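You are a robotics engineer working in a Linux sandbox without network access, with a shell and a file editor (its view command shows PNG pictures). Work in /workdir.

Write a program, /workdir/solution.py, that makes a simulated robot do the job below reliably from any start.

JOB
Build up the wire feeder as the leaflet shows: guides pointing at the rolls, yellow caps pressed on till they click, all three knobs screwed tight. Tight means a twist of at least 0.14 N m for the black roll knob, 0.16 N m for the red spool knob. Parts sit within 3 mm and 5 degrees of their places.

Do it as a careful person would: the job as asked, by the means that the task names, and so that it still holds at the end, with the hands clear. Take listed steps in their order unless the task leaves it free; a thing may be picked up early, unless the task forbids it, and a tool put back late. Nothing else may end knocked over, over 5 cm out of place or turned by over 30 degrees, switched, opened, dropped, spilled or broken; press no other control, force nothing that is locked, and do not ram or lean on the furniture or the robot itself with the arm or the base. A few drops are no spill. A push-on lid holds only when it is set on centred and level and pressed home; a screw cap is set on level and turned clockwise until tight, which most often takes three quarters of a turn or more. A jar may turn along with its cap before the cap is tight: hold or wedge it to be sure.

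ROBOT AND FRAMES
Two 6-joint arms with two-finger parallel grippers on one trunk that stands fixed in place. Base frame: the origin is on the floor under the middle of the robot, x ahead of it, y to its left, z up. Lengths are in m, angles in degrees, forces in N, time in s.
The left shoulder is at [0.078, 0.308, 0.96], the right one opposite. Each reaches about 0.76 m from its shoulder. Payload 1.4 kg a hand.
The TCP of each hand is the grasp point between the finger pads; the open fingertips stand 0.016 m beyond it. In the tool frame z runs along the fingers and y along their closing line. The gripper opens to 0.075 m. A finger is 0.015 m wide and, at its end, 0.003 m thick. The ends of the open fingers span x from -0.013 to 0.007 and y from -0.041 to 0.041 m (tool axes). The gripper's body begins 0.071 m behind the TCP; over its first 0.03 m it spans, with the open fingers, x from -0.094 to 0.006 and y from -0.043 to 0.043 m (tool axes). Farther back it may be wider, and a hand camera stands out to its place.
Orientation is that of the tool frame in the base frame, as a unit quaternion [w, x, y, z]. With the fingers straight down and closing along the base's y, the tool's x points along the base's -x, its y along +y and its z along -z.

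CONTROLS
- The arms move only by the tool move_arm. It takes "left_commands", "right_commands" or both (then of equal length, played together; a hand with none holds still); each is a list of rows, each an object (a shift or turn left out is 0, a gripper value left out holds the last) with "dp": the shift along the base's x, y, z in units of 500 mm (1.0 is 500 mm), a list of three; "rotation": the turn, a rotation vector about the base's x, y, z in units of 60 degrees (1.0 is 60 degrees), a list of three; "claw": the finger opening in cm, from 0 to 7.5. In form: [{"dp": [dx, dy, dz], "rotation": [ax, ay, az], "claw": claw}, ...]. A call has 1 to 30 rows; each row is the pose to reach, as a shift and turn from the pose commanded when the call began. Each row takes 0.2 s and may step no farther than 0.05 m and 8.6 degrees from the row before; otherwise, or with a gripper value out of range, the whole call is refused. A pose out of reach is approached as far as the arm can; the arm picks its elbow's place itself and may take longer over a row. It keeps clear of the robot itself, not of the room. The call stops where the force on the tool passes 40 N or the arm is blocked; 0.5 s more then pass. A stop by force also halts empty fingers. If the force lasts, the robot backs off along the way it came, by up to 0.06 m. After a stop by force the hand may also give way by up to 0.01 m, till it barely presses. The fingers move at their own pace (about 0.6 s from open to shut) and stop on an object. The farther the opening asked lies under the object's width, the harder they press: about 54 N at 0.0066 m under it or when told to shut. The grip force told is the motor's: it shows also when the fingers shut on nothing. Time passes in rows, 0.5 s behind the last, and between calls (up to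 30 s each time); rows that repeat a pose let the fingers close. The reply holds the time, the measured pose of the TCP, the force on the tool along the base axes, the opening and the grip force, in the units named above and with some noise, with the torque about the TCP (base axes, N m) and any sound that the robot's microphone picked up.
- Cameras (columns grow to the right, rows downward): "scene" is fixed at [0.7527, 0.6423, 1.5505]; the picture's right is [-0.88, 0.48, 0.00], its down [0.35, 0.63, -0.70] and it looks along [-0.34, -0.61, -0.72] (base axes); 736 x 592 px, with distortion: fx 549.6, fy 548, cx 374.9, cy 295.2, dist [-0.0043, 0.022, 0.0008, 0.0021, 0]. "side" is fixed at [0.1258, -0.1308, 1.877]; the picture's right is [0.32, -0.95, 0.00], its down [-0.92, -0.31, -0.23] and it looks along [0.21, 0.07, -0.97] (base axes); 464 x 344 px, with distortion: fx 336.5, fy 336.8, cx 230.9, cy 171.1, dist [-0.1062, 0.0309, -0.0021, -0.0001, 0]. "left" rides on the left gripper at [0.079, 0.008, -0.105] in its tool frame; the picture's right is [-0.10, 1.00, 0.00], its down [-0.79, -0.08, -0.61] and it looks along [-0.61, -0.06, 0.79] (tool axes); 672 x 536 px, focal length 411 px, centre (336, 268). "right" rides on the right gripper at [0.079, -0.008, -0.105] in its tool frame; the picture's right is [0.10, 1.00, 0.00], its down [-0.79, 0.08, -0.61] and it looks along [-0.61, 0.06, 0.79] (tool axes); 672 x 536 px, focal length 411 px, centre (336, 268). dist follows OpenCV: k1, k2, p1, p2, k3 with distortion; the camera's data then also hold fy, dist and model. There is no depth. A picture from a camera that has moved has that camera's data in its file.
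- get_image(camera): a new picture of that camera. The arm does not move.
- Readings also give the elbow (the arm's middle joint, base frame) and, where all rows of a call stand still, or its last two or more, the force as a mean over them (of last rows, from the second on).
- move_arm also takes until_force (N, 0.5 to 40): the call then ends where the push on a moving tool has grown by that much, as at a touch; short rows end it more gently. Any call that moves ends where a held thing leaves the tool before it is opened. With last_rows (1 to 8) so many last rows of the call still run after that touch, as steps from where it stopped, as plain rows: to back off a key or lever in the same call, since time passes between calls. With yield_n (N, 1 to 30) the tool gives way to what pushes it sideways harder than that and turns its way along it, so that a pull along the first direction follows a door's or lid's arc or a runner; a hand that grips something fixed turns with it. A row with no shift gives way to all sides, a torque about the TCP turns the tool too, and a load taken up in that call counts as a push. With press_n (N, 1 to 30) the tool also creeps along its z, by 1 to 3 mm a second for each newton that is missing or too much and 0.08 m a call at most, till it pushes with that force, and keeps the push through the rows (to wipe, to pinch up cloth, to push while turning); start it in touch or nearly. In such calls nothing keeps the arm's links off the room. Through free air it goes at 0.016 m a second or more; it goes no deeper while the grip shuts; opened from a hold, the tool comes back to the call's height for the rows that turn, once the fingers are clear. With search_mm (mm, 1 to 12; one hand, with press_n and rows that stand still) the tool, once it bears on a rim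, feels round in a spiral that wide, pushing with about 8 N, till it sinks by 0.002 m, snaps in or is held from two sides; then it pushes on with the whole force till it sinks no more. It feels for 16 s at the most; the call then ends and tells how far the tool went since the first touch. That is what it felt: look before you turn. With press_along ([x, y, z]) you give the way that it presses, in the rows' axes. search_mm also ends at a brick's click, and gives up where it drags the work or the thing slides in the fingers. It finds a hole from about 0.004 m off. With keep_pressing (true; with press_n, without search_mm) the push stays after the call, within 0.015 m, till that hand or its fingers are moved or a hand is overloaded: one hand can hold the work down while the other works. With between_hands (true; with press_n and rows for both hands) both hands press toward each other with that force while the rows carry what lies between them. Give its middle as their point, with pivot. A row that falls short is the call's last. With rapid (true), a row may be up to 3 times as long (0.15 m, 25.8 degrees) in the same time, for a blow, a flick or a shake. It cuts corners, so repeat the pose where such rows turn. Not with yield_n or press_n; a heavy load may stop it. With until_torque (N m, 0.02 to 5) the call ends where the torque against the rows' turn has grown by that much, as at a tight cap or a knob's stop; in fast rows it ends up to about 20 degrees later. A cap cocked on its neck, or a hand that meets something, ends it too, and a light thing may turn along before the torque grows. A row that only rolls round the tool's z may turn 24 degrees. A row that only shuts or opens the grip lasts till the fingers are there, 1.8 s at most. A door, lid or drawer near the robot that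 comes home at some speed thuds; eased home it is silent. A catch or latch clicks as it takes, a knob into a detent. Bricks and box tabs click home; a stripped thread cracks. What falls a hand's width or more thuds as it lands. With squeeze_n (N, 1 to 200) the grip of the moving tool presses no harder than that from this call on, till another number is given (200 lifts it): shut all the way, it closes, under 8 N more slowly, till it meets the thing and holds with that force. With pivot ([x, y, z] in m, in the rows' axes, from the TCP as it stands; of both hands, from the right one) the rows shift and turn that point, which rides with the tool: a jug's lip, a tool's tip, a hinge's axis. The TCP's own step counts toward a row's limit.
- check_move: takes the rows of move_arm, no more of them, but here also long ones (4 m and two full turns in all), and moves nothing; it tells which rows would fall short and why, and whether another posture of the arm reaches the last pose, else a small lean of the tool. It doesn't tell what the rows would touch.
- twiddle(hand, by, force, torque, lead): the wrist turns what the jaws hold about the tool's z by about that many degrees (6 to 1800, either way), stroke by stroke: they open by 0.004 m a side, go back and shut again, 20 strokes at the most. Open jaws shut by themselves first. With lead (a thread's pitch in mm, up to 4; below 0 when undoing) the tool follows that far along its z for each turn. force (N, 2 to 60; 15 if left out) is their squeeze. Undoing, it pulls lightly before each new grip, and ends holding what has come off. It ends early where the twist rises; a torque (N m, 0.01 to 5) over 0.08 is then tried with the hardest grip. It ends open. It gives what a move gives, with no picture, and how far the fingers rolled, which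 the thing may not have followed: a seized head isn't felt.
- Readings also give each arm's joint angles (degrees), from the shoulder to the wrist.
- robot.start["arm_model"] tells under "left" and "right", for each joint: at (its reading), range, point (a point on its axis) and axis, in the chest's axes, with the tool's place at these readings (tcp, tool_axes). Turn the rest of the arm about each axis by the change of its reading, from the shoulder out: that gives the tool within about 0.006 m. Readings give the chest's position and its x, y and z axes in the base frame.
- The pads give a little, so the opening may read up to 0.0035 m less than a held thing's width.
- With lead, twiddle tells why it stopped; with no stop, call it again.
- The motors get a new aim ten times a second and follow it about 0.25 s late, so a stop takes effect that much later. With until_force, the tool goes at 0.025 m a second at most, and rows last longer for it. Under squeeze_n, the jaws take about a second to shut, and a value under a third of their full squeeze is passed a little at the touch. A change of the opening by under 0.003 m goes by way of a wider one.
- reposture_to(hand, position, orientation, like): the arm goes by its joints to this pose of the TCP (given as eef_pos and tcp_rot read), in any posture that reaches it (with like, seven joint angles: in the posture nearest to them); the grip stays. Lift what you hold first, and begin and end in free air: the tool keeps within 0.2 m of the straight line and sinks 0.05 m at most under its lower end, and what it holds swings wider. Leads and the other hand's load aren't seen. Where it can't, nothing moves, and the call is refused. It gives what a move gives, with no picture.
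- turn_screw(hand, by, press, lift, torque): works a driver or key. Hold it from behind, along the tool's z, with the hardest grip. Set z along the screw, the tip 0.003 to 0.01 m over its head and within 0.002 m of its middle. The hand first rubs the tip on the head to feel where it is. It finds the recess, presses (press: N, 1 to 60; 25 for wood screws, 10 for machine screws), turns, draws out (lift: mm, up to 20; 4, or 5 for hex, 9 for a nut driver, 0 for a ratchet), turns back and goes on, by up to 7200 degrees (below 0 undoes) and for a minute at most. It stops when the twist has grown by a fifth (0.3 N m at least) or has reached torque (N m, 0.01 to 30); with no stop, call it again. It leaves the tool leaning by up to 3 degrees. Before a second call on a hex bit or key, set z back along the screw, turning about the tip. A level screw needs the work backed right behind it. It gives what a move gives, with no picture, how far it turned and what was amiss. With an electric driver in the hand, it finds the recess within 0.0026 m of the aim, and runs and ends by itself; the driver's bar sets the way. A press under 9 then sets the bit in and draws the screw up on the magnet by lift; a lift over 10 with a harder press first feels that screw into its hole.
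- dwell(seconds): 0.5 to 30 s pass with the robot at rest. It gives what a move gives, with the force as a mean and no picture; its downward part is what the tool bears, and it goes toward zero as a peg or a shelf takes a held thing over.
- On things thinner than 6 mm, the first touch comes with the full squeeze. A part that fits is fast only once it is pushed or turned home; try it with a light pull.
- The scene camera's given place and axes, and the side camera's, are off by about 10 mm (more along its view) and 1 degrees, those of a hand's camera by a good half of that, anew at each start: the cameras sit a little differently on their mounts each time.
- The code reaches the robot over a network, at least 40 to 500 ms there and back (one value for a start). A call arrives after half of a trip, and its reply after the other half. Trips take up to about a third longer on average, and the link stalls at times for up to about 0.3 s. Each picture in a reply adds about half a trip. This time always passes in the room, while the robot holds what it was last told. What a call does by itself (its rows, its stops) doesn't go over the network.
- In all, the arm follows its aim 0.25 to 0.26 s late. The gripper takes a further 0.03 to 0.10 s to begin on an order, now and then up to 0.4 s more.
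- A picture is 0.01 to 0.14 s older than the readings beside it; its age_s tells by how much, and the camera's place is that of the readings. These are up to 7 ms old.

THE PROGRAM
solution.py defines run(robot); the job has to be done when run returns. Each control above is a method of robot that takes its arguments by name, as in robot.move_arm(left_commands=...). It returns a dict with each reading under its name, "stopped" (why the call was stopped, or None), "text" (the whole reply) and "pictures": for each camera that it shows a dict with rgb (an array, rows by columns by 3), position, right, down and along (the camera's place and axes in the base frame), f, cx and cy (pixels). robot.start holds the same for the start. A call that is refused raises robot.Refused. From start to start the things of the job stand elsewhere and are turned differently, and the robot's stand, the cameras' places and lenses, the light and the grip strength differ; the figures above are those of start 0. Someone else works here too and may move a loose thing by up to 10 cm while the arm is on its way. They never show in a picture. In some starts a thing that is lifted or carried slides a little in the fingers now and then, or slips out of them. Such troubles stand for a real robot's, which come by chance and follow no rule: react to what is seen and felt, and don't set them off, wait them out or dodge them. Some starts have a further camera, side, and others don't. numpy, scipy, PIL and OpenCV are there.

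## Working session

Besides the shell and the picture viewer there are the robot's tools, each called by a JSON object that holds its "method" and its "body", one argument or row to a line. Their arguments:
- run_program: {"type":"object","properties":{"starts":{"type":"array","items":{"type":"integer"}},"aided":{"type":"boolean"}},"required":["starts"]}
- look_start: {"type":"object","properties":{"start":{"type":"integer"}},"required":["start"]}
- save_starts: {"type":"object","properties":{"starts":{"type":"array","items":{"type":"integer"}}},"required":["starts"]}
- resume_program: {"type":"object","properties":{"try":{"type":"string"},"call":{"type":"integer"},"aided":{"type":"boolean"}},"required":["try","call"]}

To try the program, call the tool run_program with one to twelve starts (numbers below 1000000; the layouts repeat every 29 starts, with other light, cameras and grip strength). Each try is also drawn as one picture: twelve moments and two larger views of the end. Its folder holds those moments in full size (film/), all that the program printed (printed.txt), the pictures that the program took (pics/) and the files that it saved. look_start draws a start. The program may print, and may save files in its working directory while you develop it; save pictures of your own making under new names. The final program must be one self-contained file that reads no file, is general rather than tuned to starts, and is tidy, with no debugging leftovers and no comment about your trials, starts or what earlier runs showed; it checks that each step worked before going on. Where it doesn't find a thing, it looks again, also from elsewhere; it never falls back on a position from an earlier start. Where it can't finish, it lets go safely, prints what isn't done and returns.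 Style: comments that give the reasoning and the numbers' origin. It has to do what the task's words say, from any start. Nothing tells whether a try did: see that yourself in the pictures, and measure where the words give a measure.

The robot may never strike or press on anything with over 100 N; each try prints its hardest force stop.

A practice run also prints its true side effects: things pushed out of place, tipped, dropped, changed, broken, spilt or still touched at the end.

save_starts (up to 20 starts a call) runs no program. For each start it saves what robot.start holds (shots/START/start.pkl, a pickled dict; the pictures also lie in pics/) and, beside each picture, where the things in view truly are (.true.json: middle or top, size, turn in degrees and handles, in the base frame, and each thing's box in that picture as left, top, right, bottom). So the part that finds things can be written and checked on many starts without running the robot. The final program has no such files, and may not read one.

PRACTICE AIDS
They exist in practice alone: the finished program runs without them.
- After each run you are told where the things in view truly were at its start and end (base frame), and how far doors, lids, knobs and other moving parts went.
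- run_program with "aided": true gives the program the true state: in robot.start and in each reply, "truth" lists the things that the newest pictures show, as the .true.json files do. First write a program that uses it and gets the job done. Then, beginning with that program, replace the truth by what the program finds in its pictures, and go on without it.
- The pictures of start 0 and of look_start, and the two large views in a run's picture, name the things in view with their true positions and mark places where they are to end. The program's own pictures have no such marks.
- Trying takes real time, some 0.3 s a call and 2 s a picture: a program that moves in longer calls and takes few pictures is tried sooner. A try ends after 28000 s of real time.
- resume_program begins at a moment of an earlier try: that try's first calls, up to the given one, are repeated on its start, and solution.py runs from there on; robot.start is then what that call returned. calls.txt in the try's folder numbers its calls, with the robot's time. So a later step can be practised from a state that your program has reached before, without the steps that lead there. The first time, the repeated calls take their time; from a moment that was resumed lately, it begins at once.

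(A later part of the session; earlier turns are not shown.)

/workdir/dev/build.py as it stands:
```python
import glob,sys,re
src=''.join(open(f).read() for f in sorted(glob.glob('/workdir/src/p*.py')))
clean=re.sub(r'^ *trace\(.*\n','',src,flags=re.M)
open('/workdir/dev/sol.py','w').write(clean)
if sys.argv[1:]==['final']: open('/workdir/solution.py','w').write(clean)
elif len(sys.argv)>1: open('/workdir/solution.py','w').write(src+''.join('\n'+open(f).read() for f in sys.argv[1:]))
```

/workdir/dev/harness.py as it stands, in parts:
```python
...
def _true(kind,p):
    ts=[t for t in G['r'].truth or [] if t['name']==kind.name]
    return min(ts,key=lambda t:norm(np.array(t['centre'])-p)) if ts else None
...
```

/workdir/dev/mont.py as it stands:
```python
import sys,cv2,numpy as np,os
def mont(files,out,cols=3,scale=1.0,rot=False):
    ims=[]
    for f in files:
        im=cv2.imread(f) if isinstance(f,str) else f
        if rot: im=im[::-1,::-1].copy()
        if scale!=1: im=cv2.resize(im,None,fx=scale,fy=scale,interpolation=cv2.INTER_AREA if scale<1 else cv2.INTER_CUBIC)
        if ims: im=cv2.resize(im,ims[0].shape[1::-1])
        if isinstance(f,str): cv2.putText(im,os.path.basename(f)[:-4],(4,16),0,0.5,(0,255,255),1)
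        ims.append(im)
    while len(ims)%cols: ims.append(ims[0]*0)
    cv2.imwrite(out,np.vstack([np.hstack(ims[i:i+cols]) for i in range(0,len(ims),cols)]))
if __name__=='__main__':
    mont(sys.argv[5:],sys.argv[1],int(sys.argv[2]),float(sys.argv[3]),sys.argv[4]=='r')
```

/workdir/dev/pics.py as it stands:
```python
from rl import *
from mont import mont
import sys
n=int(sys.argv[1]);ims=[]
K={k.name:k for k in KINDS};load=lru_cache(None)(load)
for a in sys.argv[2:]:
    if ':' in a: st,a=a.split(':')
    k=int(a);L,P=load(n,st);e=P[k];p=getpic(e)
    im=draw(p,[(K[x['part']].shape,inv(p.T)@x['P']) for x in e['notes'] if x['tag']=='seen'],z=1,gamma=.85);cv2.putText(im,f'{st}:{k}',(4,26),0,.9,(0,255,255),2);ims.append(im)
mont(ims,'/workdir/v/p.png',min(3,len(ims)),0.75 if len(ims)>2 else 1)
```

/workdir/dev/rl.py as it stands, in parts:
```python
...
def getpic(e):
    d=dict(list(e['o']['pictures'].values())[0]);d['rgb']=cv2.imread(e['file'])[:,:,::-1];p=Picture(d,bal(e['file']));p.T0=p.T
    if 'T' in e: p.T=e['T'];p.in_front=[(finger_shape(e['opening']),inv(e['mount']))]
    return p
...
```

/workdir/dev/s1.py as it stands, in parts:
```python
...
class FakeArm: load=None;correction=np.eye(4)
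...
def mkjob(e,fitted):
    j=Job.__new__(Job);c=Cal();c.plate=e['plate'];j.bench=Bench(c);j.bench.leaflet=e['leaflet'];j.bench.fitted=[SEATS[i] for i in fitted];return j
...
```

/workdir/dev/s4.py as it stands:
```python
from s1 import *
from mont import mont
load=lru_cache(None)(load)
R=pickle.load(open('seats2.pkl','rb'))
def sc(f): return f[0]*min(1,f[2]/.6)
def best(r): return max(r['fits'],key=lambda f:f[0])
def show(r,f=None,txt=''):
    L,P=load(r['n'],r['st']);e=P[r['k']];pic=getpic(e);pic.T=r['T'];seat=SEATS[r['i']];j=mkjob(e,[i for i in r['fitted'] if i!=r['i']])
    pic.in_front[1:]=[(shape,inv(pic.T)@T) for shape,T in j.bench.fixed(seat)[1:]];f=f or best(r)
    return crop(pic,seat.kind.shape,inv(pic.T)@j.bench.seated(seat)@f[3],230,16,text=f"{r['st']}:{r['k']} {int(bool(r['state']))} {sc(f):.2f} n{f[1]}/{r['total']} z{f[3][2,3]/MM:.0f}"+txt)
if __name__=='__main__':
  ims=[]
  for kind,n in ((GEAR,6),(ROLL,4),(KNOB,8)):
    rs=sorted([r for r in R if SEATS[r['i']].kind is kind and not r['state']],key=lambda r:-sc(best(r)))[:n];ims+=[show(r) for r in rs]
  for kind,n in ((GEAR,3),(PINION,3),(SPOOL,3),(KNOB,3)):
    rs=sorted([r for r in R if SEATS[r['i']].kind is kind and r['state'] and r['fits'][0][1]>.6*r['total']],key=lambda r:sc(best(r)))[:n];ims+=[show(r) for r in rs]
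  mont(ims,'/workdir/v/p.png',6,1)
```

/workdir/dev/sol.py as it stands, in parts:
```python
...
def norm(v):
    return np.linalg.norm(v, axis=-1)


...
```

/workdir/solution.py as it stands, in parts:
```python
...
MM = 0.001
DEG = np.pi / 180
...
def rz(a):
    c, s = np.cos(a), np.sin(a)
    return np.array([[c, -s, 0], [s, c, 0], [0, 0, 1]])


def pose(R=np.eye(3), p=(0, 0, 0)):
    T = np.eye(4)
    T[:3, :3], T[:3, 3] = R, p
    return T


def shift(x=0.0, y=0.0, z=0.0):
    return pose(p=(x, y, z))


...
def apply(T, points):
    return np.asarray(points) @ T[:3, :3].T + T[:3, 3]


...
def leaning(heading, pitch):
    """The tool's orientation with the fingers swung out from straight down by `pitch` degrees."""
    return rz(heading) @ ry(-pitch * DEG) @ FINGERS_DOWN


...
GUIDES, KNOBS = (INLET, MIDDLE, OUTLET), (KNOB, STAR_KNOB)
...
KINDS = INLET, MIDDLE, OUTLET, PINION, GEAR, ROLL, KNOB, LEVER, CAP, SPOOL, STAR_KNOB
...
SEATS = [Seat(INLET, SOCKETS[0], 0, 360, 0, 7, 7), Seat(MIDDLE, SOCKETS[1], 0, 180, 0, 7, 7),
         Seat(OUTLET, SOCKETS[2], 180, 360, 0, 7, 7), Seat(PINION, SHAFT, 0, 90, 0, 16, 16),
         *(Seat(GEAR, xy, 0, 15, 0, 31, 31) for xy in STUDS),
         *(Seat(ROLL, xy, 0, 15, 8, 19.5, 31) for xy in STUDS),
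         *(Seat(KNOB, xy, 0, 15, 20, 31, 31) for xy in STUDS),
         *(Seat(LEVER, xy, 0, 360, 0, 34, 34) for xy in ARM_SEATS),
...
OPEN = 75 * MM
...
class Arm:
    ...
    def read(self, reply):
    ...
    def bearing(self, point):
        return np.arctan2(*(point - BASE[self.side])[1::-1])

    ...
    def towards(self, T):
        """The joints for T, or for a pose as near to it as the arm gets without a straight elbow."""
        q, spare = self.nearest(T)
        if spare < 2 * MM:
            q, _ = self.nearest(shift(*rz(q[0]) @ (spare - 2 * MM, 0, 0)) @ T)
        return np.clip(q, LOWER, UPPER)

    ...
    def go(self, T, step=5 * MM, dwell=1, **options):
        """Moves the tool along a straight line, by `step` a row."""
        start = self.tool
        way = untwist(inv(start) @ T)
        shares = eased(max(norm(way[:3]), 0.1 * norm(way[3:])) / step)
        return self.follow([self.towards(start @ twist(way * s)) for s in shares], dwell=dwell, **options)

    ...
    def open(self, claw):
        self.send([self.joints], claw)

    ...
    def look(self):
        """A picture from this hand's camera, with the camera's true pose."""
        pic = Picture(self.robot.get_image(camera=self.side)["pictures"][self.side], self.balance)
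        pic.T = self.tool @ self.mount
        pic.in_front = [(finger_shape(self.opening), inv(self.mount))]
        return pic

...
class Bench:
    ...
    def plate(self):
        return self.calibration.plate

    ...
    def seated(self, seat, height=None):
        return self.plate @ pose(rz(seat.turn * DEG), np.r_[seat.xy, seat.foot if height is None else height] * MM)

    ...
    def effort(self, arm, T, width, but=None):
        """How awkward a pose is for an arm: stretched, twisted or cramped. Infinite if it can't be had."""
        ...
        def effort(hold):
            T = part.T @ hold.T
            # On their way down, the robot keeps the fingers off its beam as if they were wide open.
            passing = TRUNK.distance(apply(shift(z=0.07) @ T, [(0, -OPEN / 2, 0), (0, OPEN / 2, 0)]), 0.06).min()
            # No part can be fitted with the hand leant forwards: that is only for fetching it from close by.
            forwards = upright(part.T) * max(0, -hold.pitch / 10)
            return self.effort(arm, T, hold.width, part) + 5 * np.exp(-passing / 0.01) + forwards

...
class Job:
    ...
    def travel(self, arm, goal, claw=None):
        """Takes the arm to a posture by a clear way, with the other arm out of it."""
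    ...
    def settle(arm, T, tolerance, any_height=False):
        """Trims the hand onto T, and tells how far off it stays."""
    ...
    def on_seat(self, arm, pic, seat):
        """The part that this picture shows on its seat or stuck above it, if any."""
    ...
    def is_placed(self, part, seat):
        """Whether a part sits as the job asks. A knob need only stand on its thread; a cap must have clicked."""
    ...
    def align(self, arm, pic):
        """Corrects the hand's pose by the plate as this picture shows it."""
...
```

```bash
cd /workdir/dev; cat > s9.py <<'E'
from s4 import *
import multiprocessing as mp
cv2.setNumThreads(1)
def work(r):
    L,P=load(r['n'],r['st']);e=P[r['k']];pic=getpic(e);j=mkjob(e,[i for i in r['fitted'] if i!=r['i']]);j.clicked=lambda:True
    pic.T=r['T'];j.align=lambda *a:None;out=[]
    for d in (3.5,6):
        seat=SEATS[r['i']];seat=seat._replace(foot=seat.foot-d,mouth=min(seat.mouth,seat.foot+8)-d);p=j.on_seat(FakeArm(),pic,seat);out+=[p is not None,j.is_placed(p,seat)]
    return seat.kind.name,out
if __name__=='__main__':
    rs=[r for r in R if r['state'] and r['cur'] and SEATS[r['i']].kind not in KNOBS and r['fits'][0][1]>.6*r['total']][::2]
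    with mp.Pool(2) as p:Q=p.map(work,sorted(rs,key=lambda r:(r['n'],r['st'])),20)
    for k in KINDS:
        x=[o for n,o in Q if n==k.name]
        if x:print(k.name,len(x),'found/placed at 3.5, at 6 mm',np.mean(x,0))
E
OMP_NUM_THREADS=1 OPENBLAS_NUM_THREADS=1 python s9.py
cat > e8.py <<'E'
_ig=Job.inspect_guides;_knocks=[]
def inspect_guides(self):
    b=self.bench;rg=G.setdefault('rg',np.random.default_rng(int(abs(b.plate[1,3])*1e5)))
    if all(s in b.fitted for s in SEATS[:3]):
        seat=SEATS[(len(_knocks)+G.setdefault('o',rg.integers(3)))%3];_knocks.append(seat)
        top=apply(b.seated(seat),(0,0,.027));d=b.plate[:3,1]*rg.choice((-1,1));best=(np.inf,)
        for arm in self.workers:
          for pitch in (0,10,20,30,40):
            for roll in (0,-45,45,-90,90):
              R=leaning(arm.bearing(top),pitch)@rz(roll*DEG);T=pose(R,top+d*.018-R@(0,0,.0164));c=b.effort(arm,T,0)+pitch/20
              if c<best[0]: best=(c,arm,T)
        if best[0]<np.inf:
            _,arm,T=best;self.travel(arm,arm.towards(shift(z=.03)@T),0);self.align(arm,arm.look());self.settle(arm,shift(z=.015)@T,.002);arm.go(T,3*MM)
            for s in (.010,.013,.016,.019):
                arm.go(shift(*-d*s)@T,2*MM);arm.look();t=_true(seat.kind,top)
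                if t and t['tilt']>9: break
            arm.go(T,3*MM);arm.go(shift(z=.04)@T);arm.open(OPEN);arm.look();t=_true(seat.kind,top);print('KNOCK',seat.kind.name,t and t['tilt'])
    _ig(self);print(' missing',[s.kind.name for s in b.missing if s.kind in GUIDES])
Job.inspect_guides=inspect_guides
E
python build.py harness.py e8.py; python -c "import ast;ast.parse(open('/workdir/solution.py').read())"
```

```text
white inlet guide 9 found/placed at 3.5, at 6 mm [1. 0. 1. 0.]
green middle guide 19 found/placed at 3.5, at 6 mm [1.   0.05 1.   0.  ]
brass outlet guide 7 found/placed at 3.5, at 6 mm [1. 0. 1. 0.]
brass pinion 21 found/placed at 3.5, at 6 mm [1. 0. 1. 0.]
grey drive gear 38 found/placed at 3.5, at 6 mm [1. 0. 1. 0.]
steel feed roll 27 found/placed at 3.5, at 6 mm [1.   0.11 1.   0.15]
red pressure arm 21 found/placed at 3.5, at 6 mm [1.   0.05 1.   0.  ]
yellow pivot cap 30 found/placed at 3.5, at 6 mm [1. 0. 1. 0.]
blue wire spool 16 found/placed at 3.5, at 6 mm [1.   0.31 1.   0.  ]
```

{"method": "run_program", "body": {
  "starts": [324743,10,3005,3011,3020,3027],
  "aided": true
}}

```text
start 324743: the program ran to its end; ended at 2365 s after 1068 calls; force stops 0; side effects: none; picture: runs/031_start324743/film.png
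truly, at the start (base frame, m): white inlet guide middle [0.325, 0.215, 0.756], turned 60.0 degrees; green middle guide middle [0.367, 0.272, 0.756], turned 44.0 degrees; brass outlet guide middle [0.314, -0.27, 0.756], turned 32.0 degrees; brass pinion middle [0.566, -0.518, 0.75], turned -15.0 degrees; grey drive gear middle [0.299, 0.003, 0.75], turned 144.0 degrees; steel feed roll middle [0.382, 0.178, 0.746], turned -23.0 degrees; red pressure arm middle [0.478, 0.193, 0.752], turned 93.0 degrees; grey drive gear middle [0.505, -0.329, 0.75], turned 172.0 degrees; steel feed roll middle [0.385, -0.354, 0.746], turned 122.0 degrees; red pressure arm middle [0.316, -0.373, 0.752], turned 73.0 degrees; blue wire spool middle [0.447, 0.413, 0.762], turned 11.0 degrees; black roll knob middle [0.548, 0.26, 0.751], turned 171.0 degrees; yellow pivot cap middle [0.35, 0.369, 0.748], turned 123.0 degrees; black roll knob middle [0.448, -0.515, 0.751], turned 5.0 degrees; yellow pivot cap middle [0.418, -0.409, 0.748], turned -97.0 degrees; red spool knob middle [0.61, -0.374, 0.75], turned -143.0 degrees
truly, at the end (base frame, m): white inlet guide middle [0.439, -0.029, 0.798], turned -90.0 degrees; green middle guide middle [0.438, -0.105, 0.798], turned -90.0 degrees; brass outlet guide middle [0.438, -0.18, 0.798], turned -90.0 degrees; brass pinion middle [0.405, -0.105, 0.792], turned 0.0 degrees; grey drive gear middle [0.423, -0.069, 0.792], turned 178.0 degrees; steel feed roll middle [0.423, -0.141, 0.796], turned -51.0 degrees; red pressure arm middle [0.461, -0.141, 0.794], turned -90.0 degrees; grey drive gear middle [0.423, -0.141, 0.792], turned -131.0 degrees; steel feed roll middle [0.423, -0.069, 0.796], turned 123.0 degrees; red pressure arm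 middle [0.46, -0.069, 0.794], turned -91.0 degrees; blue wire spool middle [0.471, 0.058, 0.807], turned -45.0 degrees; black roll knob middle [0.423, -0.141, 0.813], turned 128.0 degrees; yellow pivot cap middle [0.472, -0.121, 0.816], turned 33.0 degrees; black roll knob middle [0.423, -0.069, 0.813], turned 81.0 degrees; yellow pivot cap middle [0.472, -0.049, 0.816], turned -51.0 degrees; red spool knob middle [0.471, 0.058, 0.84], turned -76.0 degrees
KNOCK white inlet guide 10
 missing ['white inlet guide']
KNOCK green middle guide 10
 missing ['green middle guide']
red pressure arm: the part has left the fingers
KNOCK brass outlet guide 0
 missing []
KNOCK white inlet guide 0
 missing []
The wire feeder is built up.
fitted 16 real 2440 cpu 144

start 10: the program ran to its end; ended at 2436 s after 1181 calls; force stops 0; side effects: none; picture: runs/031_start10/film.png
truly, at the start (base frame, m): white inlet guide middle [0.22, 0.324, 0.756], turned -84.0 degrees; green middle guide middle [0.18, 0.51, 0.756], turned -179.0 degrees; brass outlet guide middle [0.476, 0.144, 0.756], turned -124.0 degrees; brass pinion middle [0.655, 0.213, 0.75], turned 53.0 degrees; grey drive gear middle [0.218, 0.458, 0.75], turned 77.0 degrees; steel feed roll middle [0.261, 0.588, 0.746], turned 25.0 degrees; red pressure arm middle [0.381, 0.578, 0.752], turned 114.0 degrees; grey drive gear middle [0.498, 0.475, 0.75], turned -153.0 degrees; steel feed roll middle [0.724, 0.256, 0.746], turned -122.0 degrees; red pressure arm middle [0.595, 0.115, 0.752], turned -103.0 degrees; blue wire spool middle [0.205, 0.737, 0.762], turned -155.0 degrees; black roll knob middle [0.098, 0.462, 0.751], turned 17.0 degrees; yellow pivot cap middle [0.066, 0.609, 0.748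], turned -132.0 degrees; black roll knob middle [0.681, 0.141, 0.751], turned 29.0 degrees; yellow pivot cap middle [0.525, 0.049, 0.748], turned -86.0 degrees; red spool knob middle [0.726, 0.062, 0.75], turned -115.0 degrees
truly, at the end (base frame, m): white inlet guide middle [0.401, 0.36, 0.798], turned -45.0 degrees; green middle guide middle [0.455, 0.307, 0.798], turned 135.0 degrees; brass outlet guide middle [0.509, 0.253, 0.798], turned -44.0 degrees; brass pinion middle [0.432, 0.283, 0.792], turned 45.0 degrees; grey drive gear middle [0.469, 0.27, 0.792], turned 36.0 degrees; steel feed roll middle [0.418, 0.321, 0.796], turned -50.0 degrees; red pressure arm middle [0.445, 0.348, 0.794], turned -45.0 degrees; grey drive gear middle [0.418, 0.321, 0.792], turned 161.0 degrees; steel feed roll middle [0.469, 0.27, 0.796], turned -118.0 degrees; red pressure arm middle [0.497, 0.297, 0.794], turned -45.0 degrees; blue wire spool middle [0.362, 0.445, 0.807], turned 180.0 degrees; black roll knob middle [0.47, 0.27, 0.813], turned -58.0 degrees; yellow pivot cap middle [0.49, 0.319, 0.816], turned 144.0 degrees; black roll knob middle [0.419, 0.321, 0.813], turned 30.0 degrees; yellow pivot cap middle [0.439, 0.37, 0.816], turned -44.0 degrees; red spool knob middle [0.363, 0.445, 0.84], turned -76.0 degrees
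KNOCK white inlet guide 0
 missing []
KNOCK green middle guide 10
 missing ['green middle guide']
yellow pivot cap: the part is not found within reach
KNOCK brass outlet guide 11
 missing ['brass outlet guide']
KNOCK white inlet guide 10
 missing ['white inlet guide']
The wire feeder is built up.
fitted 16 real 2430 cpu 174

start 3005: the program ran to its end; ended at 2220 s after 1042 calls; force stops 0; side effects: none; picture: runs/031_start3005/film.png
truly, at the start (base frame, m): white inlet guide middle [0.416, 0.23, 0.756], turned 162.0 degrees; green middle guide middle [0.37, 0.232, 0.756], turned 93.0 degrees; brass outlet guide middle [0.446, -0.339, 0.756], turned 5.0 degrees; brass pinion middle [0.564, -0.527, 0.75], turned 41.0 degrees; grey drive gear middle [0.319, 0.029, 0.75], turned -30.0 degrees; steel feed roll middle [0.346, 0.291, 0.746], turned -108.0 degrees; red pressure arm middle [0.41, 0.342, 0.752], turned 89.0 degrees; grey drive gear middle [0.343, -0.327, 0.75], turned 0.0 degrees; steel feed roll middle [0.393, -0.411, 0.746], turned -2.0 degrees; red pressure arm middle [0.321, -0.21, 0.752], turned 10.0 degrees; blue wire spool middle [0.591, 0.28, 0.762], turned -108.0 degrees; black roll knob middle [0.447, 0.482, 0.751], turned 129.0 degrees; yellow pivot cap middle [0.376, 0.434, 0.748], turned -164.0 degrees; black roll knob middle [0.514, -0.426, 0.751], turned 133.0 degrees; yellow pivot cap middle [0.461, -0.4, 0.748], turned -70.0 degrees; red spool knob middle [0.543, -0.291, 0.75], turned -163.0 degrees
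truly, at the end (base frame, m): white inlet guide middle [0.439, -0.029, 0.798], turned -90.0 degrees; green middle guide middle [0.438, -0.105, 0.798], turned 92.0 degrees; brass outlet guide middle [0.439, -0.181, 0.798], turned -90.0 degrees; brass pinion middle [0.405, -0.105, 0.792], turned 90.0 degrees; grey drive gear middle [0.423, -0.141, 0.792], turned -32.0 degrees; steel feed roll middle [0.423, -0.141, 0.796], turned -134.0 degrees; red pressure arm middle [0.46, -0.141, 0.794], turned -90.0 degrees; grey drive gear middle [0.423, -0.069, 0.792], turned 99.0 degrees; steel feed roll middle [0.422, -0.07, 0.796], turned 14.0 degrees; red pressure arm middle [0.46, -0.069, 0.794], turned -90.0 degrees; blue wire spool middle [0.471, 0.058, 0.807], turned -134.0 degrees; black roll knob middle [0.423, -0.141, 0.813], turned 59.0 degrees; yellow pivot cap middle [0.472, -0.121, 0.816], turned 122.0 degrees; black roll knob middle [0.423, -0.069, 0.813], turned -166.0 degrees; yellow pivot cap middle [0.472, -0.049, 0.816], turned -26.0 degrees; red spool knob middle [0.471, 0.058, 0.84], turned -105.0 degrees
KNOCK brass outlet guide 0
 missing []
KNOCK white inlet guide 0
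 missing []
KNOCK green middle guide 10
 missing ['green middle guide']
KNOCK brass outlet guide 0
 missing []
The wire feeder is built up.
fitted 16 real 2293 cpu 138

start 3011: the program ran to its end; ended at 3615 s after 2062 calls; force stops 0; side effects: none; picture: runs/031_start3011/film.png
truly, at the start (base frame, m): white inlet guide middle [0.394, -0.01, 0.756], turned -105.0 degrees; green middle guide middle [0.456, 0.196, 0.756], turned 58.0 degrees; brass outlet guide middle [0.419, -0.404, 0.756], turned 26.0 degrees; brass pinion middle [0.423, -0.321, 0.75], turned -173.0 degrees; grey drive gear middle [0.664, 0.104, 0.75], turned -92.0 degrees; steel feed roll middle [0.559, 0.264, 0.746], turned -135.0 degrees; red pressure arm middle [0.392, 0.285, 0.752], turned 97.0 degrees; grey drive gear middle [0.669, -0.548, 0.75], turned 61.0 degrees; steel feed roll middle [0.494, -0.362, 0.746], turned 140.0 degrees; red pressure arm middle [0.619, -0.331, 0.752], turned 37.0 degrees; blue wire spool middle [0.738, 0.267, 0.762], turned -120.0 degrees; black roll knob middle [0.495, 0.318, 0.751], turned 141.0 degrees; yellow pivot cap middle [0.399, 0.353, 0.748], turned 77.0 degrees; black roll knob middle [0.588, -0.437, 0.751], turned 9.0 degrees; yellow pivot cap middle [0.456, -0.459, 0.748], turned 33.0 degrees; red spool knob middle [0.727, -0.369, 0.75], turned -72.0 degrees
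truly, at the end (base frame, m): white inlet guide middle [0.539, -0.079, 0.798], turned -90.0 degrees; green middle guide middle [0.538, -0.155, 0.798], turned 90.0 degrees; brass outlet guide middle [0.539, -0.231, 0.798], turned -89.0 degrees; brass pinion middle [0.505, -0.155, 0.792], turned -180.0 degrees; grey drive gear middle [0.523, -0.191, 0.792], turned -143.0 degrees; steel feed roll middle [0.523, -0.191, 0.796], turned 149.0 degrees; red pressure arm middle [0.56, -0.118, 0.794], turned -90.0 degrees; grey drive gear middle [0.523, -0.119, 0.792], turned 57.0 degrees; steel feed roll middle [0.523, -0.119, 0.796], turned 139.0 degrees; red pressure arm middle [0.56, -0.191, 0.794], turned -90.0 degrees; blue wire spool middle [0.571, 0.008, 0.807], turned -134.0 degrees; black roll knob middle [0.523, -0.191, 0.813], turned 64.0 degrees; yellow pivot cap middle [0.572, -0.171, 0.816], turned 2.0 degrees; black roll knob middle [0.523, -0.119, 0.813], turned 30.0 degrees; yellow pivot cap middle [0.572, -0.099, 0.816], turned 77.0 degrees; red spool knob middle [0.555, 0.012, 0.842], turned -85.0 degrees
KNOCK green middle guide 0
 missing []
KNOCK brass outlet guide 11
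 missing ['brass outlet guide']
KNOCK white inlet guide 0
 missing []
red spool knob: the part is not found within reach
red spool knob: the part is not found within reach
red spool knob: the part is not found within reach
red spool knob: the part is not found within reach
red spool knob: the part is not found within reach
red spool knob: the part is not found within reach
red spool knob: the part is not found within reach
red spool knob: the part is not found within reach
red spool knob: the part is not found within reach
red spool knob: the part is not found within reach
Not done: red spool knob
fitted 15 real 3721 cpu 340

start 3020: the program ran to its end; ended at 2526 s after 1165 calls; force stops 0; side effects: none; picture: runs/031_start3020/film.png
truly, at the start (base frame, m): white inlet guide middle [0.476, 0.266, 0.756], turned -168.0 degrees; green middle guide middle [0.441, 0.318, 0.756], turned 123.0 degrees; brass outlet guide middle [0.405, -0.15, 0.756], turned 70.0 degrees; brass pinion middle [0.481, -0.227, 0.75], turned -66.0 degrees; grey drive gear middle [0.421, 0.052, 0.75], turned 10.0 degrees; steel feed roll middle [0.456, 0.38, 0.746], turned 159.0 degrees; red pressure arm middle [0.653, 0.145, 0.752], turned -89.0 degrees; grey drive gear middle [0.456, -0.413, 0.75], turned -95.0 degrees; steel feed roll middle [0.517, -0.29, 0.746], turned -103.0 degrees; red pressure arm middle [0.744, -0.461, 0.752], turned 97.0 degrees; blue wire spool middle [0.699, 0.294, 0.762], turned 168.0 degrees; black roll knob middle [0.573, 0.479, 0.751], turned -136.0 degrees; yellow pivot cap middle [0.457, 0.492, 0.748], turned 126.0 degrees; black roll knob middle [0.662, -0.428, 0.751], turned -176.0 degrees; yellow pivot cap middle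 [0.52, -0.396, 0.748], turned -155.0 degrees; red spool knob middle [0.578, -0.382, 0.75], turned 18.0 degrees
truly, at the end (base frame, m): white inlet guide middle [0.539, 0.021, 0.798], turned -90.0 degrees; green middle guide middle [0.539, -0.055, 0.798], turned 90.0 degrees; brass outlet guide middle [0.538, -0.131, 0.798], turned -90.0 degrees; brass pinion middle [0.505, -0.055, 0.792], turned -89.0 degrees; grey drive gear middle [0.523, -0.091, 0.792], turned -22.0 degrees; steel feed roll middle [0.524, -0.091, 0.796], turned 113.0 degrees; red pressure arm middle [0.56, -0.019, 0.794], turned -90.0 degrees; grey drive gear middle [0.523, -0.019, 0.792], turned -59.0 degrees; steel feed roll middle [0.523, -0.018, 0.796], turned -86.0 degrees; red pressure arm middle [0.56, -0.091, 0.794], turned -90.0 degrees; blue wire spool middle [0.571, 0.108, 0.807], turned 135.0 degrees; black roll knob middle [0.523, -0.019, 0.813], turned 176.0 degrees; yellow pivot cap middle [0.572, 0.001, 0.816], turned 72.0 degrees; black roll knob middle [0.523, -0.091, 0.813], turned -134.0 degrees; yellow pivot cap middle [0.572, -0.071, 0.816], turned -115.0 degrees; red spool knob middle [0.571, 0.108, 0.84], turned 105.0 degrees
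brass pinion: the part has left the fingers
KNOCK white inlet guide 10
 missing ['white inlet guide']
KNOCK green middle guide 0
 missing []
KNOCK brass outlet guide 0
 missing []
KNOCK white inlet guide 11
 missing ['white inlet guide']
The wire feeder is built up.
fitted 16 real 2469 cpu 134

start 3027: the program ran to its end; ended at 2177 s after 1093 calls; force stops 0; side effects: none; picture: runs/031_start3027/film.png
truly, at the start (base frame, m): white inlet guide middle [0.335, 0.216, 0.756], turned 38.0 degrees; green middle guide middle [0.475, 0.332, 0.756], turned 84.0 degrees; brass outlet guide middle [0.351, -0.146, 0.756], turned 126.0 degrees; brass pinion middle [0.334, -0.034, 0.75], turned 176.0 degrees; grey drive gear middle [0.292, 0.127, 0.75], turned 51.0 degrees; steel feed roll middle [0.425, 0.312, 0.746], turned -73.0 degrees; red pressure arm middle [0.554, 0.304, 0.752], turned 61.0 degrees; grey drive gear middle [0.595, -0.028, 0.75], turned 129.0 degrees; steel feed roll middle [0.386, -0.327, 0.746], turned 48.0 degrees; red pressure arm middle [0.345, -0.236, 0.752], turned 48.0 degrees; blue wire spool middle [0.586, 0.48, 0.762], turned 125.0 degrees; black roll knob middle [0.361, 0.417, 0.751], turned 28.0 degrees; yellow pivot cap middle [0.412, 0.457, 0.748], turned -173.0 degrees; black roll knob middle [0.462, -0.274, 0.751], turned 57.0 degrees; yellow pivot cap middle [0.313, -0.38, 0.748], turned 175.0 degrees; red spool knob middle [0.552, -0.309, 0.75], turned -164.0 degrees
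truly, at the end (base frame, m): white inlet guide middle [0.438, 0.071, 0.798], turned -90.0 degrees; green middle guide middle [0.438, -0.005, 0.798], turned 90.0 degrees; brass outlet guide middle [0.438, -0.081, 0.798], turned -90.0 degrees; brass pinion middle [0.405, -0.005, 0.792], turned 180.0 degrees; grey drive gear middle [0.423, 0.031, 0.792], turned 20.0 degrees; steel feed roll middle [0.422, 0.031, 0.796], turned -136.0 degrees; red pressure arm middle [0.46, 0.031, 0.794], turned -90.0 degrees; grey drive gear middle [0.423, -0.041, 0.792], turned 115.0 degrees; steel feed roll middle [0.423, -0.041, 0.796], turned 65.0 degrees; red pressure arm middle [0.46, -0.041, 0.794], turned -90.0 degrees; blue wire spool middle [0.471, 0.158, 0.807], turned 75.0 degrees; black roll knob middle [0.423, 0.031, 0.813], turned -31.0 degrees; yellow pivot cap middle [0.472, 0.051, 0.816], turned 139.0 degrees; black roll knob middle [0.423, -0.041, 0.813], turned 100.0 degrees; yellow pivot cap middle [0.472, -0.021, 0.816], turned -128.0 degrees; red spool knob middle [0.471, 0.158, 0.84], turned -60.0 degrees
KNOCK brass outlet guide 11
 missing ['brass outlet guide']
KNOCK white inlet guide 10
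 missing ['white inlet guide']
KNOCK green middle guide 10
 missing ['green middle guide']
KNOCK brass outlet guide 0
 missing []
The wire feeder is built up.
fitted 16 real 2335 cpu 154
```

```bash
cd /workdir; cp dev/solution_029.py solution.py
```

```text
(no output)
```

```bash
cd /workdir; md5sum solution.py dev/solution_029.py; n=$(grep -n "done blue wire" runs/031_start3011/out.txt | cut -d: -f1); tail -n +$n runs/031_start3011/out.txt | grep -v settle | head -75 | cut -c1-210
```

```text
440cb369b0df61f0f7b451bd5a1d507b  solution.py
440cb369b0df61f0f7b451bd5a1d507b  dev/solution_029.py
2006s c1023 p132 done blue wire spool ([0.571, 0.008, 0.807], -134.0, 0)
2006s c1023 p132 move red spool knob right 4.45 H 50 35.00 [729.9 -369.2 749.4] [572.0 8.9 828.9]
2029s c1031 p133 close 0 0.75 [-1.3 -0.7 2.1 -0.4 -0.0 -0.2]
2035s c1034 p133 shut 32.80 35.00 [-2.0 -0.2 -1.1 -0.5 0.1 0.2]
2047s c1040 p134 held 0.68 [1.2 -0.3 0.0 1.0 1.5 1.7]
2047s c1040 p134 align 0.70 67 [0.2 -0.6 -2.8]
2047s c1040 p134 over [-1.9 -1.6 -5.5 2.8 0.5 1.6] F [0.3 -1.1 2.0] tz -0.07 lead [0.4 1.4 0.8 -1.5 0.6 0.7] true z66 y-15 t1
2050s c1042 p135 held 0.72 [-0.2 0.1 -0.0 0.2 0.1 0.3]
2050s c1042 p135 align 0.83 46 [0.5 1.0 -1.0]
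2050s c1042 p135 over [-1.3 -2.6 -3.3 1.2 0.0 0.1] F [6.8 3.4 -0.9] tz 0.03 lead [0.5 -2.3 1.4 -2.0 -0.6 -1.1] true z69 y-17 t1
2052s c1043 p135 peck [-1.6 0.8 -3.0 1.7 -0.7 0.7] F [-4.0 -2.1 2.6] tz 0.00 lead [-0.0 2.1 -0.1 -0.2 -0.1 0.0] true z61 y-16 t1 [-0.0 0.0]
2055s c1044 p135 peck [-1.4 3.8 -2.5 1.6 -1.0 0.6] F [-2.1 -1.0 3.5] tz -0.01 lead [-0.1 2.1 -0.0 0.0 0.1 -0.0] true z61 y-16 t1 [-2.3 2.2]
2055s c1045 p136 held 0.69 [-0.0 0.0 0.0 -0.2 0.1 1.5]
2055s c1045 p136 align 0.87 30 [1.0 -0.5 0.8]
2063s c1051 p137 align 0.69 44 [-0.0 0.6 0.5]
2063s c1051 p137 on seat red spool knob 0.23 [-0.2 0.1 5.5 0.3 0.1 1.7]
2069s c1055 p138 align 0.78 112 [-3.1 -0.3 2.3]
2069s c1055 p138 on seat red spool knob 0.32 [-1.2 -0.0 1.6 -0.4 1.1 -3.2]
2075s c1059 p139 align 0.80 99 [0.1 0.9 -0.4]
2075s c1059 p139 on seat red spool knob 0.15 [0.2 0.0 10.6 -0.9 -0.4 -0.1]
2081s c1063 p140 align 0.87 108 [0.9 -1.2 0.3]
2081s c1063 p140 on seat red spool knob 0.15 [-0.2 -0.5 1.5 0.8 0.4 16.2]
2081s c1063 p140 move red spool knob left 8.39 A -50 35.00 [567.5 199.8 752.1] [384.9 286.8 743.5]
2106s c1072 p141 tracked 0.00
red spool knob: the part is not found within reach
2227s c1151 p160 align 0.73 97 [-0.9 -0.3 -0.6]
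2227s c1151 p160 on plate
2232s c1155 p161 align 0.74 98 [-0.3 0.3 -0.4]
2232s c1155 p161 on plate
2237s c1159 p162 align 0.84 187 [0.1 -0.7 0.5]
2237s c1159 p162 on plate
2244s c1163 p163 align 0.90 139 [0.2 -0.4 0.2]
2244s c1163 p163 on plate
2249s c1167 p164 align 0.92 300 [-0.0 2.0 -0.5]
2249s c1167 p164 on plate
2256s c1171 p165 align 0.94 205 [-0.7 0.2 -0.0]
2256s c1171 p165 on plate
2263s c1175 p166 align 0.96 213 [1.3 -0.7 0.2]
2263s c1175 p166 on plate
2269s c1179 p167 align 0.93 198 [-0.6 0.3 0.2]
2269s c1179 p167 on plate
red spool knob: the part is not found within reach
2397s c1261 p186 align 0.73 97 [-0.6 -0.3 -0.3]
2397s c1261 p186 on plate
2402s c1265 p187 align 0.75 97 [-0.7 0.2 -0.8]
2402s c1265 p187 on plate
2407s c1269 p188 align 0.95 175 [1.1 -0.8 0.2]
2407s c1269 p188 on plate
2413s c1273 p189 align 0.82 289 [0.2 0.2 -0.4]
2413s c1273 p189 on plate
2419s c1277 p190 align 0.95 205 [-0.8 2.3 -0.4]
2419s c1277 p190 on plate
2428s c1281 p191 align 0.92 284 [0.3 -1.5 0.1]
2428s c1281 p191 on plate
2433s c1285 p192 align 0.96 274 [0.1 0.2 0.0]
2433s c1285 p192 on plate
2438s c1289 p193 align 0.91 319 [0.4 -0.1 0.3]
2438s c1289 p193 on plate
red spool knob: the part is not found within reach
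2567s c1371 p212 align 0.73 97 [-0.6 -0.5 -0.7]
2567s c1371 p212 on plate
2572s c1375 p213 align 0.74 97 [-0.6 0.2 -0.6]
2572s c1375 p213 on plate
2577s c1379 p214 align 0.86 188 [0.3 -0.3 0.6]
2577s c1379 p214 on plate
2584s c1383 p215 align 0.82 130 [0.6 0.3 -0.1]
2584s c1383 p215 on plate
2589s c1387 p216 align 0.93 296 [-0.7 1.4 -0.3]
2589s c1387 p216 on plate
2596s c1391 p217 align 0.94 206 [-0.6 0.0 0.1]
2596s c1391 p217 on plate
2602s c1395 p218 align 0.92 243 [1.2 -0.8 -0.0]
2602s c1395 p218 on plate
2608s c1399 p219 align 0.89 320 [-0.3 -0.3 0.1]
2608s c1399 p219 on plate
```

```bash
cd /workdir/dev; python pics.py 31 3011:135 136 137 138 139 140; python - <<'E'
from rl import *
L,P=load(31,3011)
for k in range(134,141):
    print(k,[(t['centre'],t['foot_top_z'],t['yaw'],t['tilt']) for t in P[k]['o']['truth'] if t['name']=='red spool knob'])
for e in L[P[135]['i']:P[137]['i']]:
    if e['kind']=='move_arm': o=e['o'];print(e['n'],len(e['kw'].get('right_commands',[])),{k:v for k,v in e['kw'].items() if 'comm' not in k},o['right_eef_pos'],o['right_wrist_force'],o['right_gripper_width'])
    elif e.get('tag')=='sent': print('      part',((e['tool']@P[136]['held'])[:3,3]/MM))
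E
cd ..; grep -h -E "peck|rim |move .*knob|done .*knob" runs/027_*/out.txt runs/03[01]_*/out.txt | awk '/ move .*knob/{on=1;printf "\n%s: ",$5} / done /{on=0} on&&/ peck /{z=$7; for(i=1;i<=NF;i++) if($i=="true") t=$(i+1); printf "%s(%s) ",z,t} on&&/ rim /{printf "RIM "}' | grep "(" | sort -s -k1,1 | cut -c1-150
```

```text
134 [([0.569, 0.004, 0.859], [0.848, 0.869], -15.0, 1)]
135 [([0.569, 0.003, 0.861], [0.851, 0.872], -17.0, 1)]
136 [([0.566, 0.007, 0.853], [0.843, 0.863], -16.0, 1)]
137 [([0.555, 0.012, 0.842], [0.817, 0.868], -85.0, 61)]
138 [([0.555, 0.012, 0.842], [0.817, 0.868], -85.0, 61)]
139 [([0.555, 0.012, 0.842], [0.817, 0.868], -85.0, 61)]
140 [([0.555, 0.012, 0.842], [0.817, 0.868], -85.0, 61)]
1043 9 {} [0.5646, 0.0016, 0.8682] [-4.0, -2.1, 2.6] 0.0328
      part [570.19   8.76 839.2 ]
1044 10 {} [0.5631, 0.0038, 0.8685] [-2.1, -1.0, 3.5] 0.0328
      part [568.87  11.44 839.68]
1046 2 {} [0.562, 0.004, 0.8668] [0.8, -0.3, 9.2] 0.0328
      part [568.1   12.26 838.68]
1047 14 {} [0.5613, 0.0151, 0.8661] [-4.8, -5.5, 1.0] 0.0328
      part [571.76  13.97 839.32]
1048 1 {} [0.5621, 0.0125, 0.8673] [-0.7, 0.3, 0.8] 0.0328
      part [571.85  11.55 839.93]
1049 1 {} [0.5626, 0.012, 0.8674] [0.5, 0.5, 1.4] 0.0498
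      part [572.23  11.88 840.03]
1050 10 {} [0.5639, 0.0131, 0.8943] [1.6, 2.3, -2.5] 0.0498
      part [573.38  13.27 865.93]
black: -2.5(z28) 0.4(z31) RIM -3.1(z28) 
black: -1.9(z28) 1.0(z31) RIM -2.9(z28) 
black: -3.8(z28) 
black: -3.7(z28) 
black: -2.1(z28) 0.7(z31) RIM -3.0(z28) 
black: -3.4(z28) -0.3(z31) RIM -3.1(z28) 
black: -3.2(z28) -0.5(z31) RIM 0.0(z31) -3.2(z28) 
black: -3.0(z28) -2.6(z28) -2.5(z28) -2.9(z28) 
black: -2.6(z28) -2.6(z28) -2.6(z28) -2.6(z28) 
black: -3.1(z28) -3.0(z28) -0.1(z31) RIM -2.8(z28) 
black: -3.0(z28) 0.1(z31) RIM -3.1(z28) 
black: -3.6(z28) 
black: -2.9(z28) 0.3(z31) RIM -3.1(z28) 
black: -3.9(z28) 
black: -2.8(z28) 0.4(z31) RIM -2.9(z28) 
black: -2.6(z28) 0.4(z31) RIM 0.5(z31) 0.5(z31) -2.5(z28) 
black: -3.0(z28) 0.1(z31) RIM -2.8(z28) 
black: -2.7(z28) 0.3(z31) RIM -3.4(z28) 
black: -3.5(z28) 
black: -2.0(z28) 0.8(z31) 0.8(z31) RIM -3.1(z28) 
black: -2.7(z28) -0.2(z31) RIM -2.8(z28) 
black: -2.8(z28) -0.0(z31) RIM -2.7(z28) 
black: -2.4(z28) 0.6(z31) RIM -3.0(z28) 
black: -2.4(z28) 0.5(z31) 0.4(z31) RIM -2.9(z28) 
black: -1.7(z30) -0.7(z31) RIM -3.2(z28) 
black: -3.1(z28) 0.3(z31) RIM -2.9(z28) 
black: -3.2(z28) -0.3(z31) RIM -3.0(z28) 
black: -2.3(z28) 0.7(z31) RIM -3.1(z28) 
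black: -2.2(z28) 0.8(z31) RIM -3.2(z28) 
black: -2.9(z28) 0.4(z31) RIM -3.1(z28) 
black: -2.4(z28) 0.6(z31) RIM -3.2(z28) 
black: -2.9(z28) -0.1(z31) RIM -2.0(z28) 
black: -3.5(z28) -0.6(z31) RIM -3.0(z28) 
black: -3.2(z28) -0.2(z31) RIM -2.8(z28) 
black: -2.9(z28) -0.1(z31) RIM -2.4(z28) 
black: -3.2(z28) 0.3(z31) RIM -2.7(z28) 
black: -3.2(z28) -0.4(z31) RIM -2.7(z28) 
black: -2.2(z28) 0.6(z31) RIM -2.6(z28) 
black: -3.6(z28) 
black: 0.4(z31) 0.6(z31) RIM -2.7(z28) 
red: -3.3(z57) -0.0(z61) RIM -3.3(z57) 
red: -4.2(z57) 
red: -3.4(z57) -4.1(z57) 
red: -0.1(z61) 0.3(z61) RIM -3.6(z57) 
red: -1.0(z61) -0.3(z61) RIM -3.7(z57) 
red: -3.7(z57) 
red: -3.0(z57) -3.2(z57) -3.4(z57) 0.1(z61) RIM -3.3(z57) 
red: -5.4(z57) 
red: -3.4(z57) 0.5(z61) RIM -3.6(z57) 
red: -3.8(z57) 
red: -3.1(z57) 0.1(z61) RIM -3.4(z57) 
red: -3.0(z57) 0.8(z61) RIM -3.8(z57) 
red: -3.2(z57) -3.3(z57) -3.2(z57) -2.8(z57) 
red: -2.6(z57) 0.7(z61) RIM -3.3(z57) 
red: -3.3(z57) 0.4(z61) RIM -3.6(z57) 
red: -3.1(z57) 0.3(z61) RIM -3.5(z57) 
red: -3.0(z61) -2.5(z61) 
red: -6.3(z1) -1.8(z7) -1.4(z6) RIM -4.7(z2) -5.6(z2) -8.6(z7) -8.5(z23) -11.8(z19) -7.6(z12) -7.1(z13) -1.0(z7) -0.9(z7) RIM -4.9(z2) 
red: -3.8(z57) 
red: -3.6(z57) 
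red: -3.5(z57) -0.8(z60) RIM -2.6(z57) 
```

View /workdir/v/p.png

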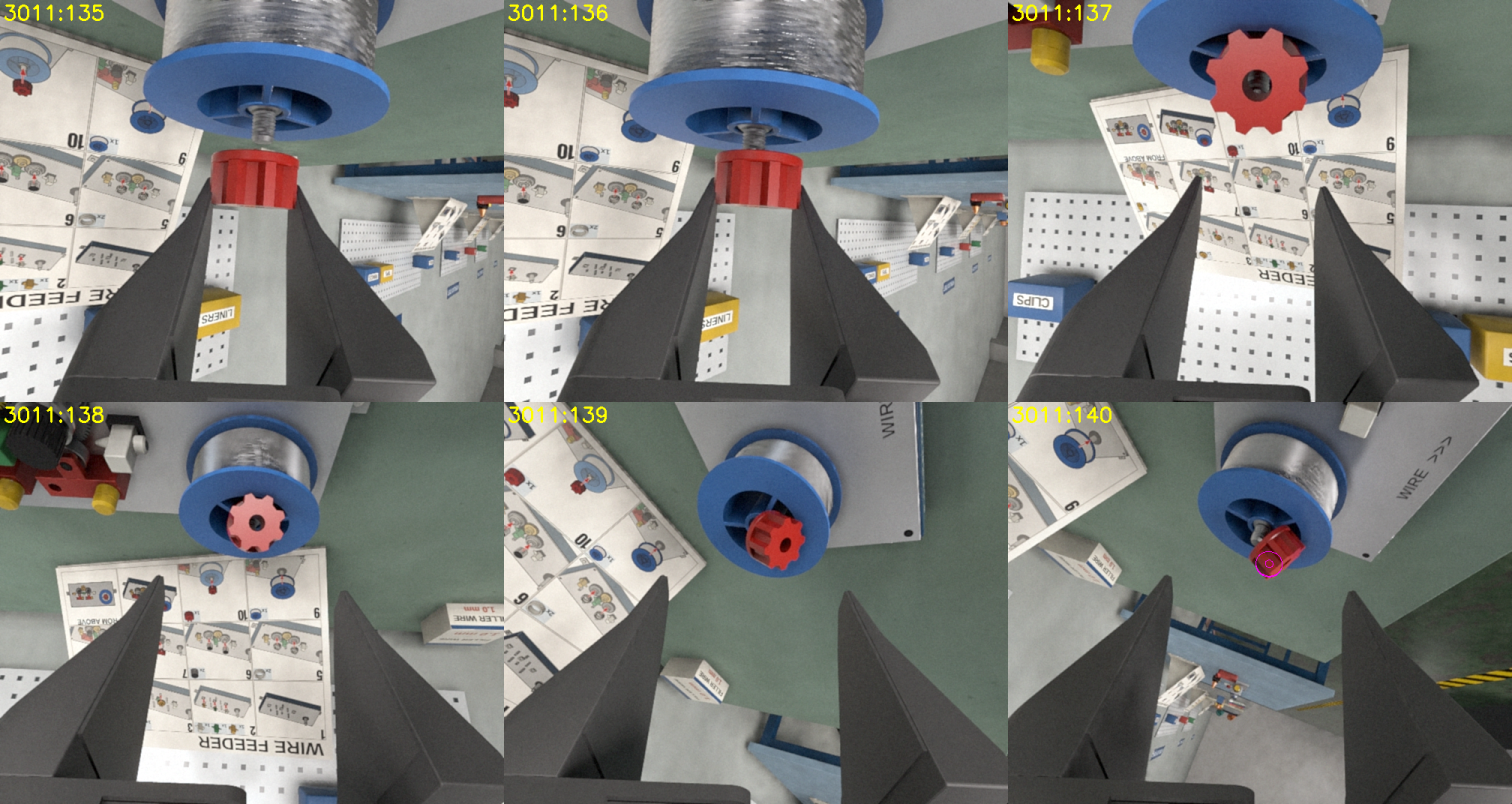

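```bash
cd /workdir/dev; cat > k1.py <<'E'
from rl import *
rows=[];slips=[];nst=0
for d in sorted(sum((glob.glob(f'/workdir/runs/{n:03d}_*') for n in (20,21,22,23,25,27,30,31)),[])):
    if not os.path.exists(d+'/log.pkl'): continue
    L=pickle.load(open(d+'/log.pkl','rb'));nst+=1;prev=None;k=0
    for e in L:
        if e.get('tag')=='where':
            if e['what']=='over':k=0;first=None
            if e['what']=='peck' and e['t']:
                st=np.array(e['rest'][0]);k+=1;seat=min((s for s in SEATS if s.kind.name==e['part']),key=lambda s:0)
                tz=(e['t']['foot_top_z'][0]-.782)*1e3-seat.mouth;off=(e['P']-e['T'])[:3,3]/MM
                if k==1: first=off;rows.append((e['part'],0,tz,off[2],0,0,d))
                elif abs(norm(st)-3.2)<.01: rows.append((e['part'],1,tz,off[2],off[:2]@st/3.2,(off-first)[:2]@st/3.2,d))
for names in (('black roll knob',),('red spool knob',),('yellow pivot cap',)):
    r=[x for x in rows if x[0] in names and x[1] and x[2]>-12]
    print(names,'in: aside',np.sort([round(x[4],1) for x in r if x[2]<-2])[-14:],'of',sum(x[2]<-2 for x in r),'| rim: aside',np.sort([round(x[4],1) for x in r if x[2]>=-2])[:14],'of',sum(x[2]>=-2 for x in r))
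for k in KINDS:
    r=[x[3] for x in rows if x[0]==k.name and abs(x[2])<1.1];print(f'{k.name:20}',len(r),'depth read on the rim',np.percentile(r,(0,2,10,50,90,100)) if r else '')
print(nst)
E
python k1.py; cd ..; for f in runs/02[0-357]_*/out.txt runs/03[01]_*/out.txt; do grep -v settle $f | grep -B1 -A4 -E "has left the fingers|not seen in the hand" | awk -v f=$(basename $(dirname $f)) '/left the fingers|not seen in the hand/{printf "\n%s %s | after %s ->",f,$0,p;on=1;next} {p=$4} on&&/ move /{sub(/.* [HAN] /,"");printf " %s",$0;on=0}'; done | cut -c1-150 | sed 's/: the part has left the fingers//'
```

```text
('black roll knob',) in: aside [0.6 0.6 0.6 0.7 0.8 0.8 0.8 0.9 1.  1.  1.  1.2 1.2 1.2] of 43 | rim: aside [0.3 1.  1.1 1.2 1.5 1.6 1.7 1.7 1.8 1.8 1.9 2.  2.1 2.1] of 129
('red spool knob',) in: aside [1.1 1.1 1.1 1.1 1.2 1.2 1.2 1.3 1.3 1.6 1.6 1.7 1.8 2.1] of 39 | rim: aside [-0.2 -0.   0.9  1.8  2.   2.1  2.2  2.2  2.3  2.3  2.5  2.5  2.5  2.5] of 69
('yellow pivot cap',) in: aside [1.  1.2 1.4 2.1] of 4 | rim: aside [1.2 2.1 2.5 2.7 2.7 2.9 3.  3.1 3.1 3.3 3.3 3.4 3.4 3.5] of 17
white inlet guide    72 depth read on the rim [-2.17 -1.78 -1.31 -0.68  0.92  1.56]
green middle guide   79 depth read on the rim [-2.41 -2.06 -1.81 -1.1  -0.59 -0.01]
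brass outlet guide   57 depth read on the rim [-2.84 -2.76 -1.8  -0.81  0.51  1.82]
brass pinion         23 depth read on the rim [-2.16 -1.67 -1.01 -0.56  0.15  0.97]
grey drive gear      44 depth read on the rim [-1.8  -1.63 -1.07  0.18  0.75  1.18]
steel feed roll      44 depth read on the rim [-2.41 -2.09 -1.5  -0.75 -0.1   0.72]
black roll knob      138 depth read on the rim [-1.69 -0.7  -0.47  0.25  0.81  1.72]
red pressure arm     163 depth read on the rim [-2.27 -2.07 -1.58 -0.7   0.36  1.7 ]
yellow pivot cap     25 depth read on the rim [-1.47 -1.19 -0.51  0.16  1.32  1.84]
blue wire spool      3 depth read on the rim [-1.07 -1.06 -1.04 -0.93 -0.55 -0.45]
red spool knob       81 depth read on the rim [-2.97 -1.61  0.08  1.23  2.18  2.97]
70

021_start1 white inlet guide | after guide ->
021_start1 brass pinion | after ([0.417, -> 15 20.00 [417.0 22.8 790.3] [404.7 -105.8 780.3]
021_start1 grey drive gear | after gear ->
021_start1 steel feed roll | after roll ->
021_start3 green middle guide | after guide ->
021_start3 grey drive gear | after gear -> 15 22.00 [471.0 -43.2 790.4] [422.6 -118.9 780.2]
021_start3 grey drive gear | after !! ->
021_start3 red pressure arm | after arm ->
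021_start3 yellow pivot cap | after cap ->
021_start4 red pressure arm | after !! -> 35 58.00 [665.9 147.6 747.5] [572.1 -18.4 779.8]
021_start5 grey drive gear | after gear ->
021_start5 steel feed roll | after roll ->
021_start5 brass outlet guide | after guide ->
021_start5 white inlet guide | after guide ->  0.00 [471.6 253.4 751.6] [392.0 302.8 751.6]
021_start8 grey drive gear | after gear -> 20 22.00 [556.3 109.0 789.1] [473.0 31.9 779.4]
021_start8 steel feed roll | after roll -> 15 30.00 [478.7 155.9 785.4] [473.0 31.9 787.4]
021_start8 red pressure arm | after arm -> 15 58.00 [480.8 154.3 791.9] [522.0 32.0 779.4]
021_start8 black roll knob | after knob -> 20 26.00 [438.4 -313.4 749.7] [473.0 31.9 799.4]
025_start1001 grey drive gear | after !! -> 35 22.00 [634.0 -63.6 750.2] [473.1 -19.5 780.6]
025_start1003 grey drive gear | after !! -> 48 22.00 [675.9 -437.7 751.9] [486.5 -460.7 739.5]
025_start53 brass outlet guide | after !! -> 0 14.00 [421.7 -403.0 751.2] [538.3 -231.7 781.0]
027_start2005 blue wire spool: the part is not seen in the hand | after held -> 25 61.20 [471.9 261.4 762.3] [571.4 108.8 784.8]
027_start2024 blue wire spool: the part is not seen in the hand | after held -> 35 61.20 [569.3 173.7 760.4] [571.8 7.6 783.7]
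027_start39 brass outlet guide | after !! -> 5 14.00 [473.4 138.3 751.4] [509.4 249.6 779.6]
027_start53 red pressure arm | after !! -> 20 58.00 [523.0 -417.5 751.5] [571.7 -189.8 781.1]
031_start3020 brass pinion | after !! -> 20 20.00 [473.2 -229.1 748.8] [505.2 -54.7 780.3]
031_start324743 red pressure arm | after !! -> 0 20.00 [301.5 -375.9 749.9] [470.7 -69.5 780.1]
```

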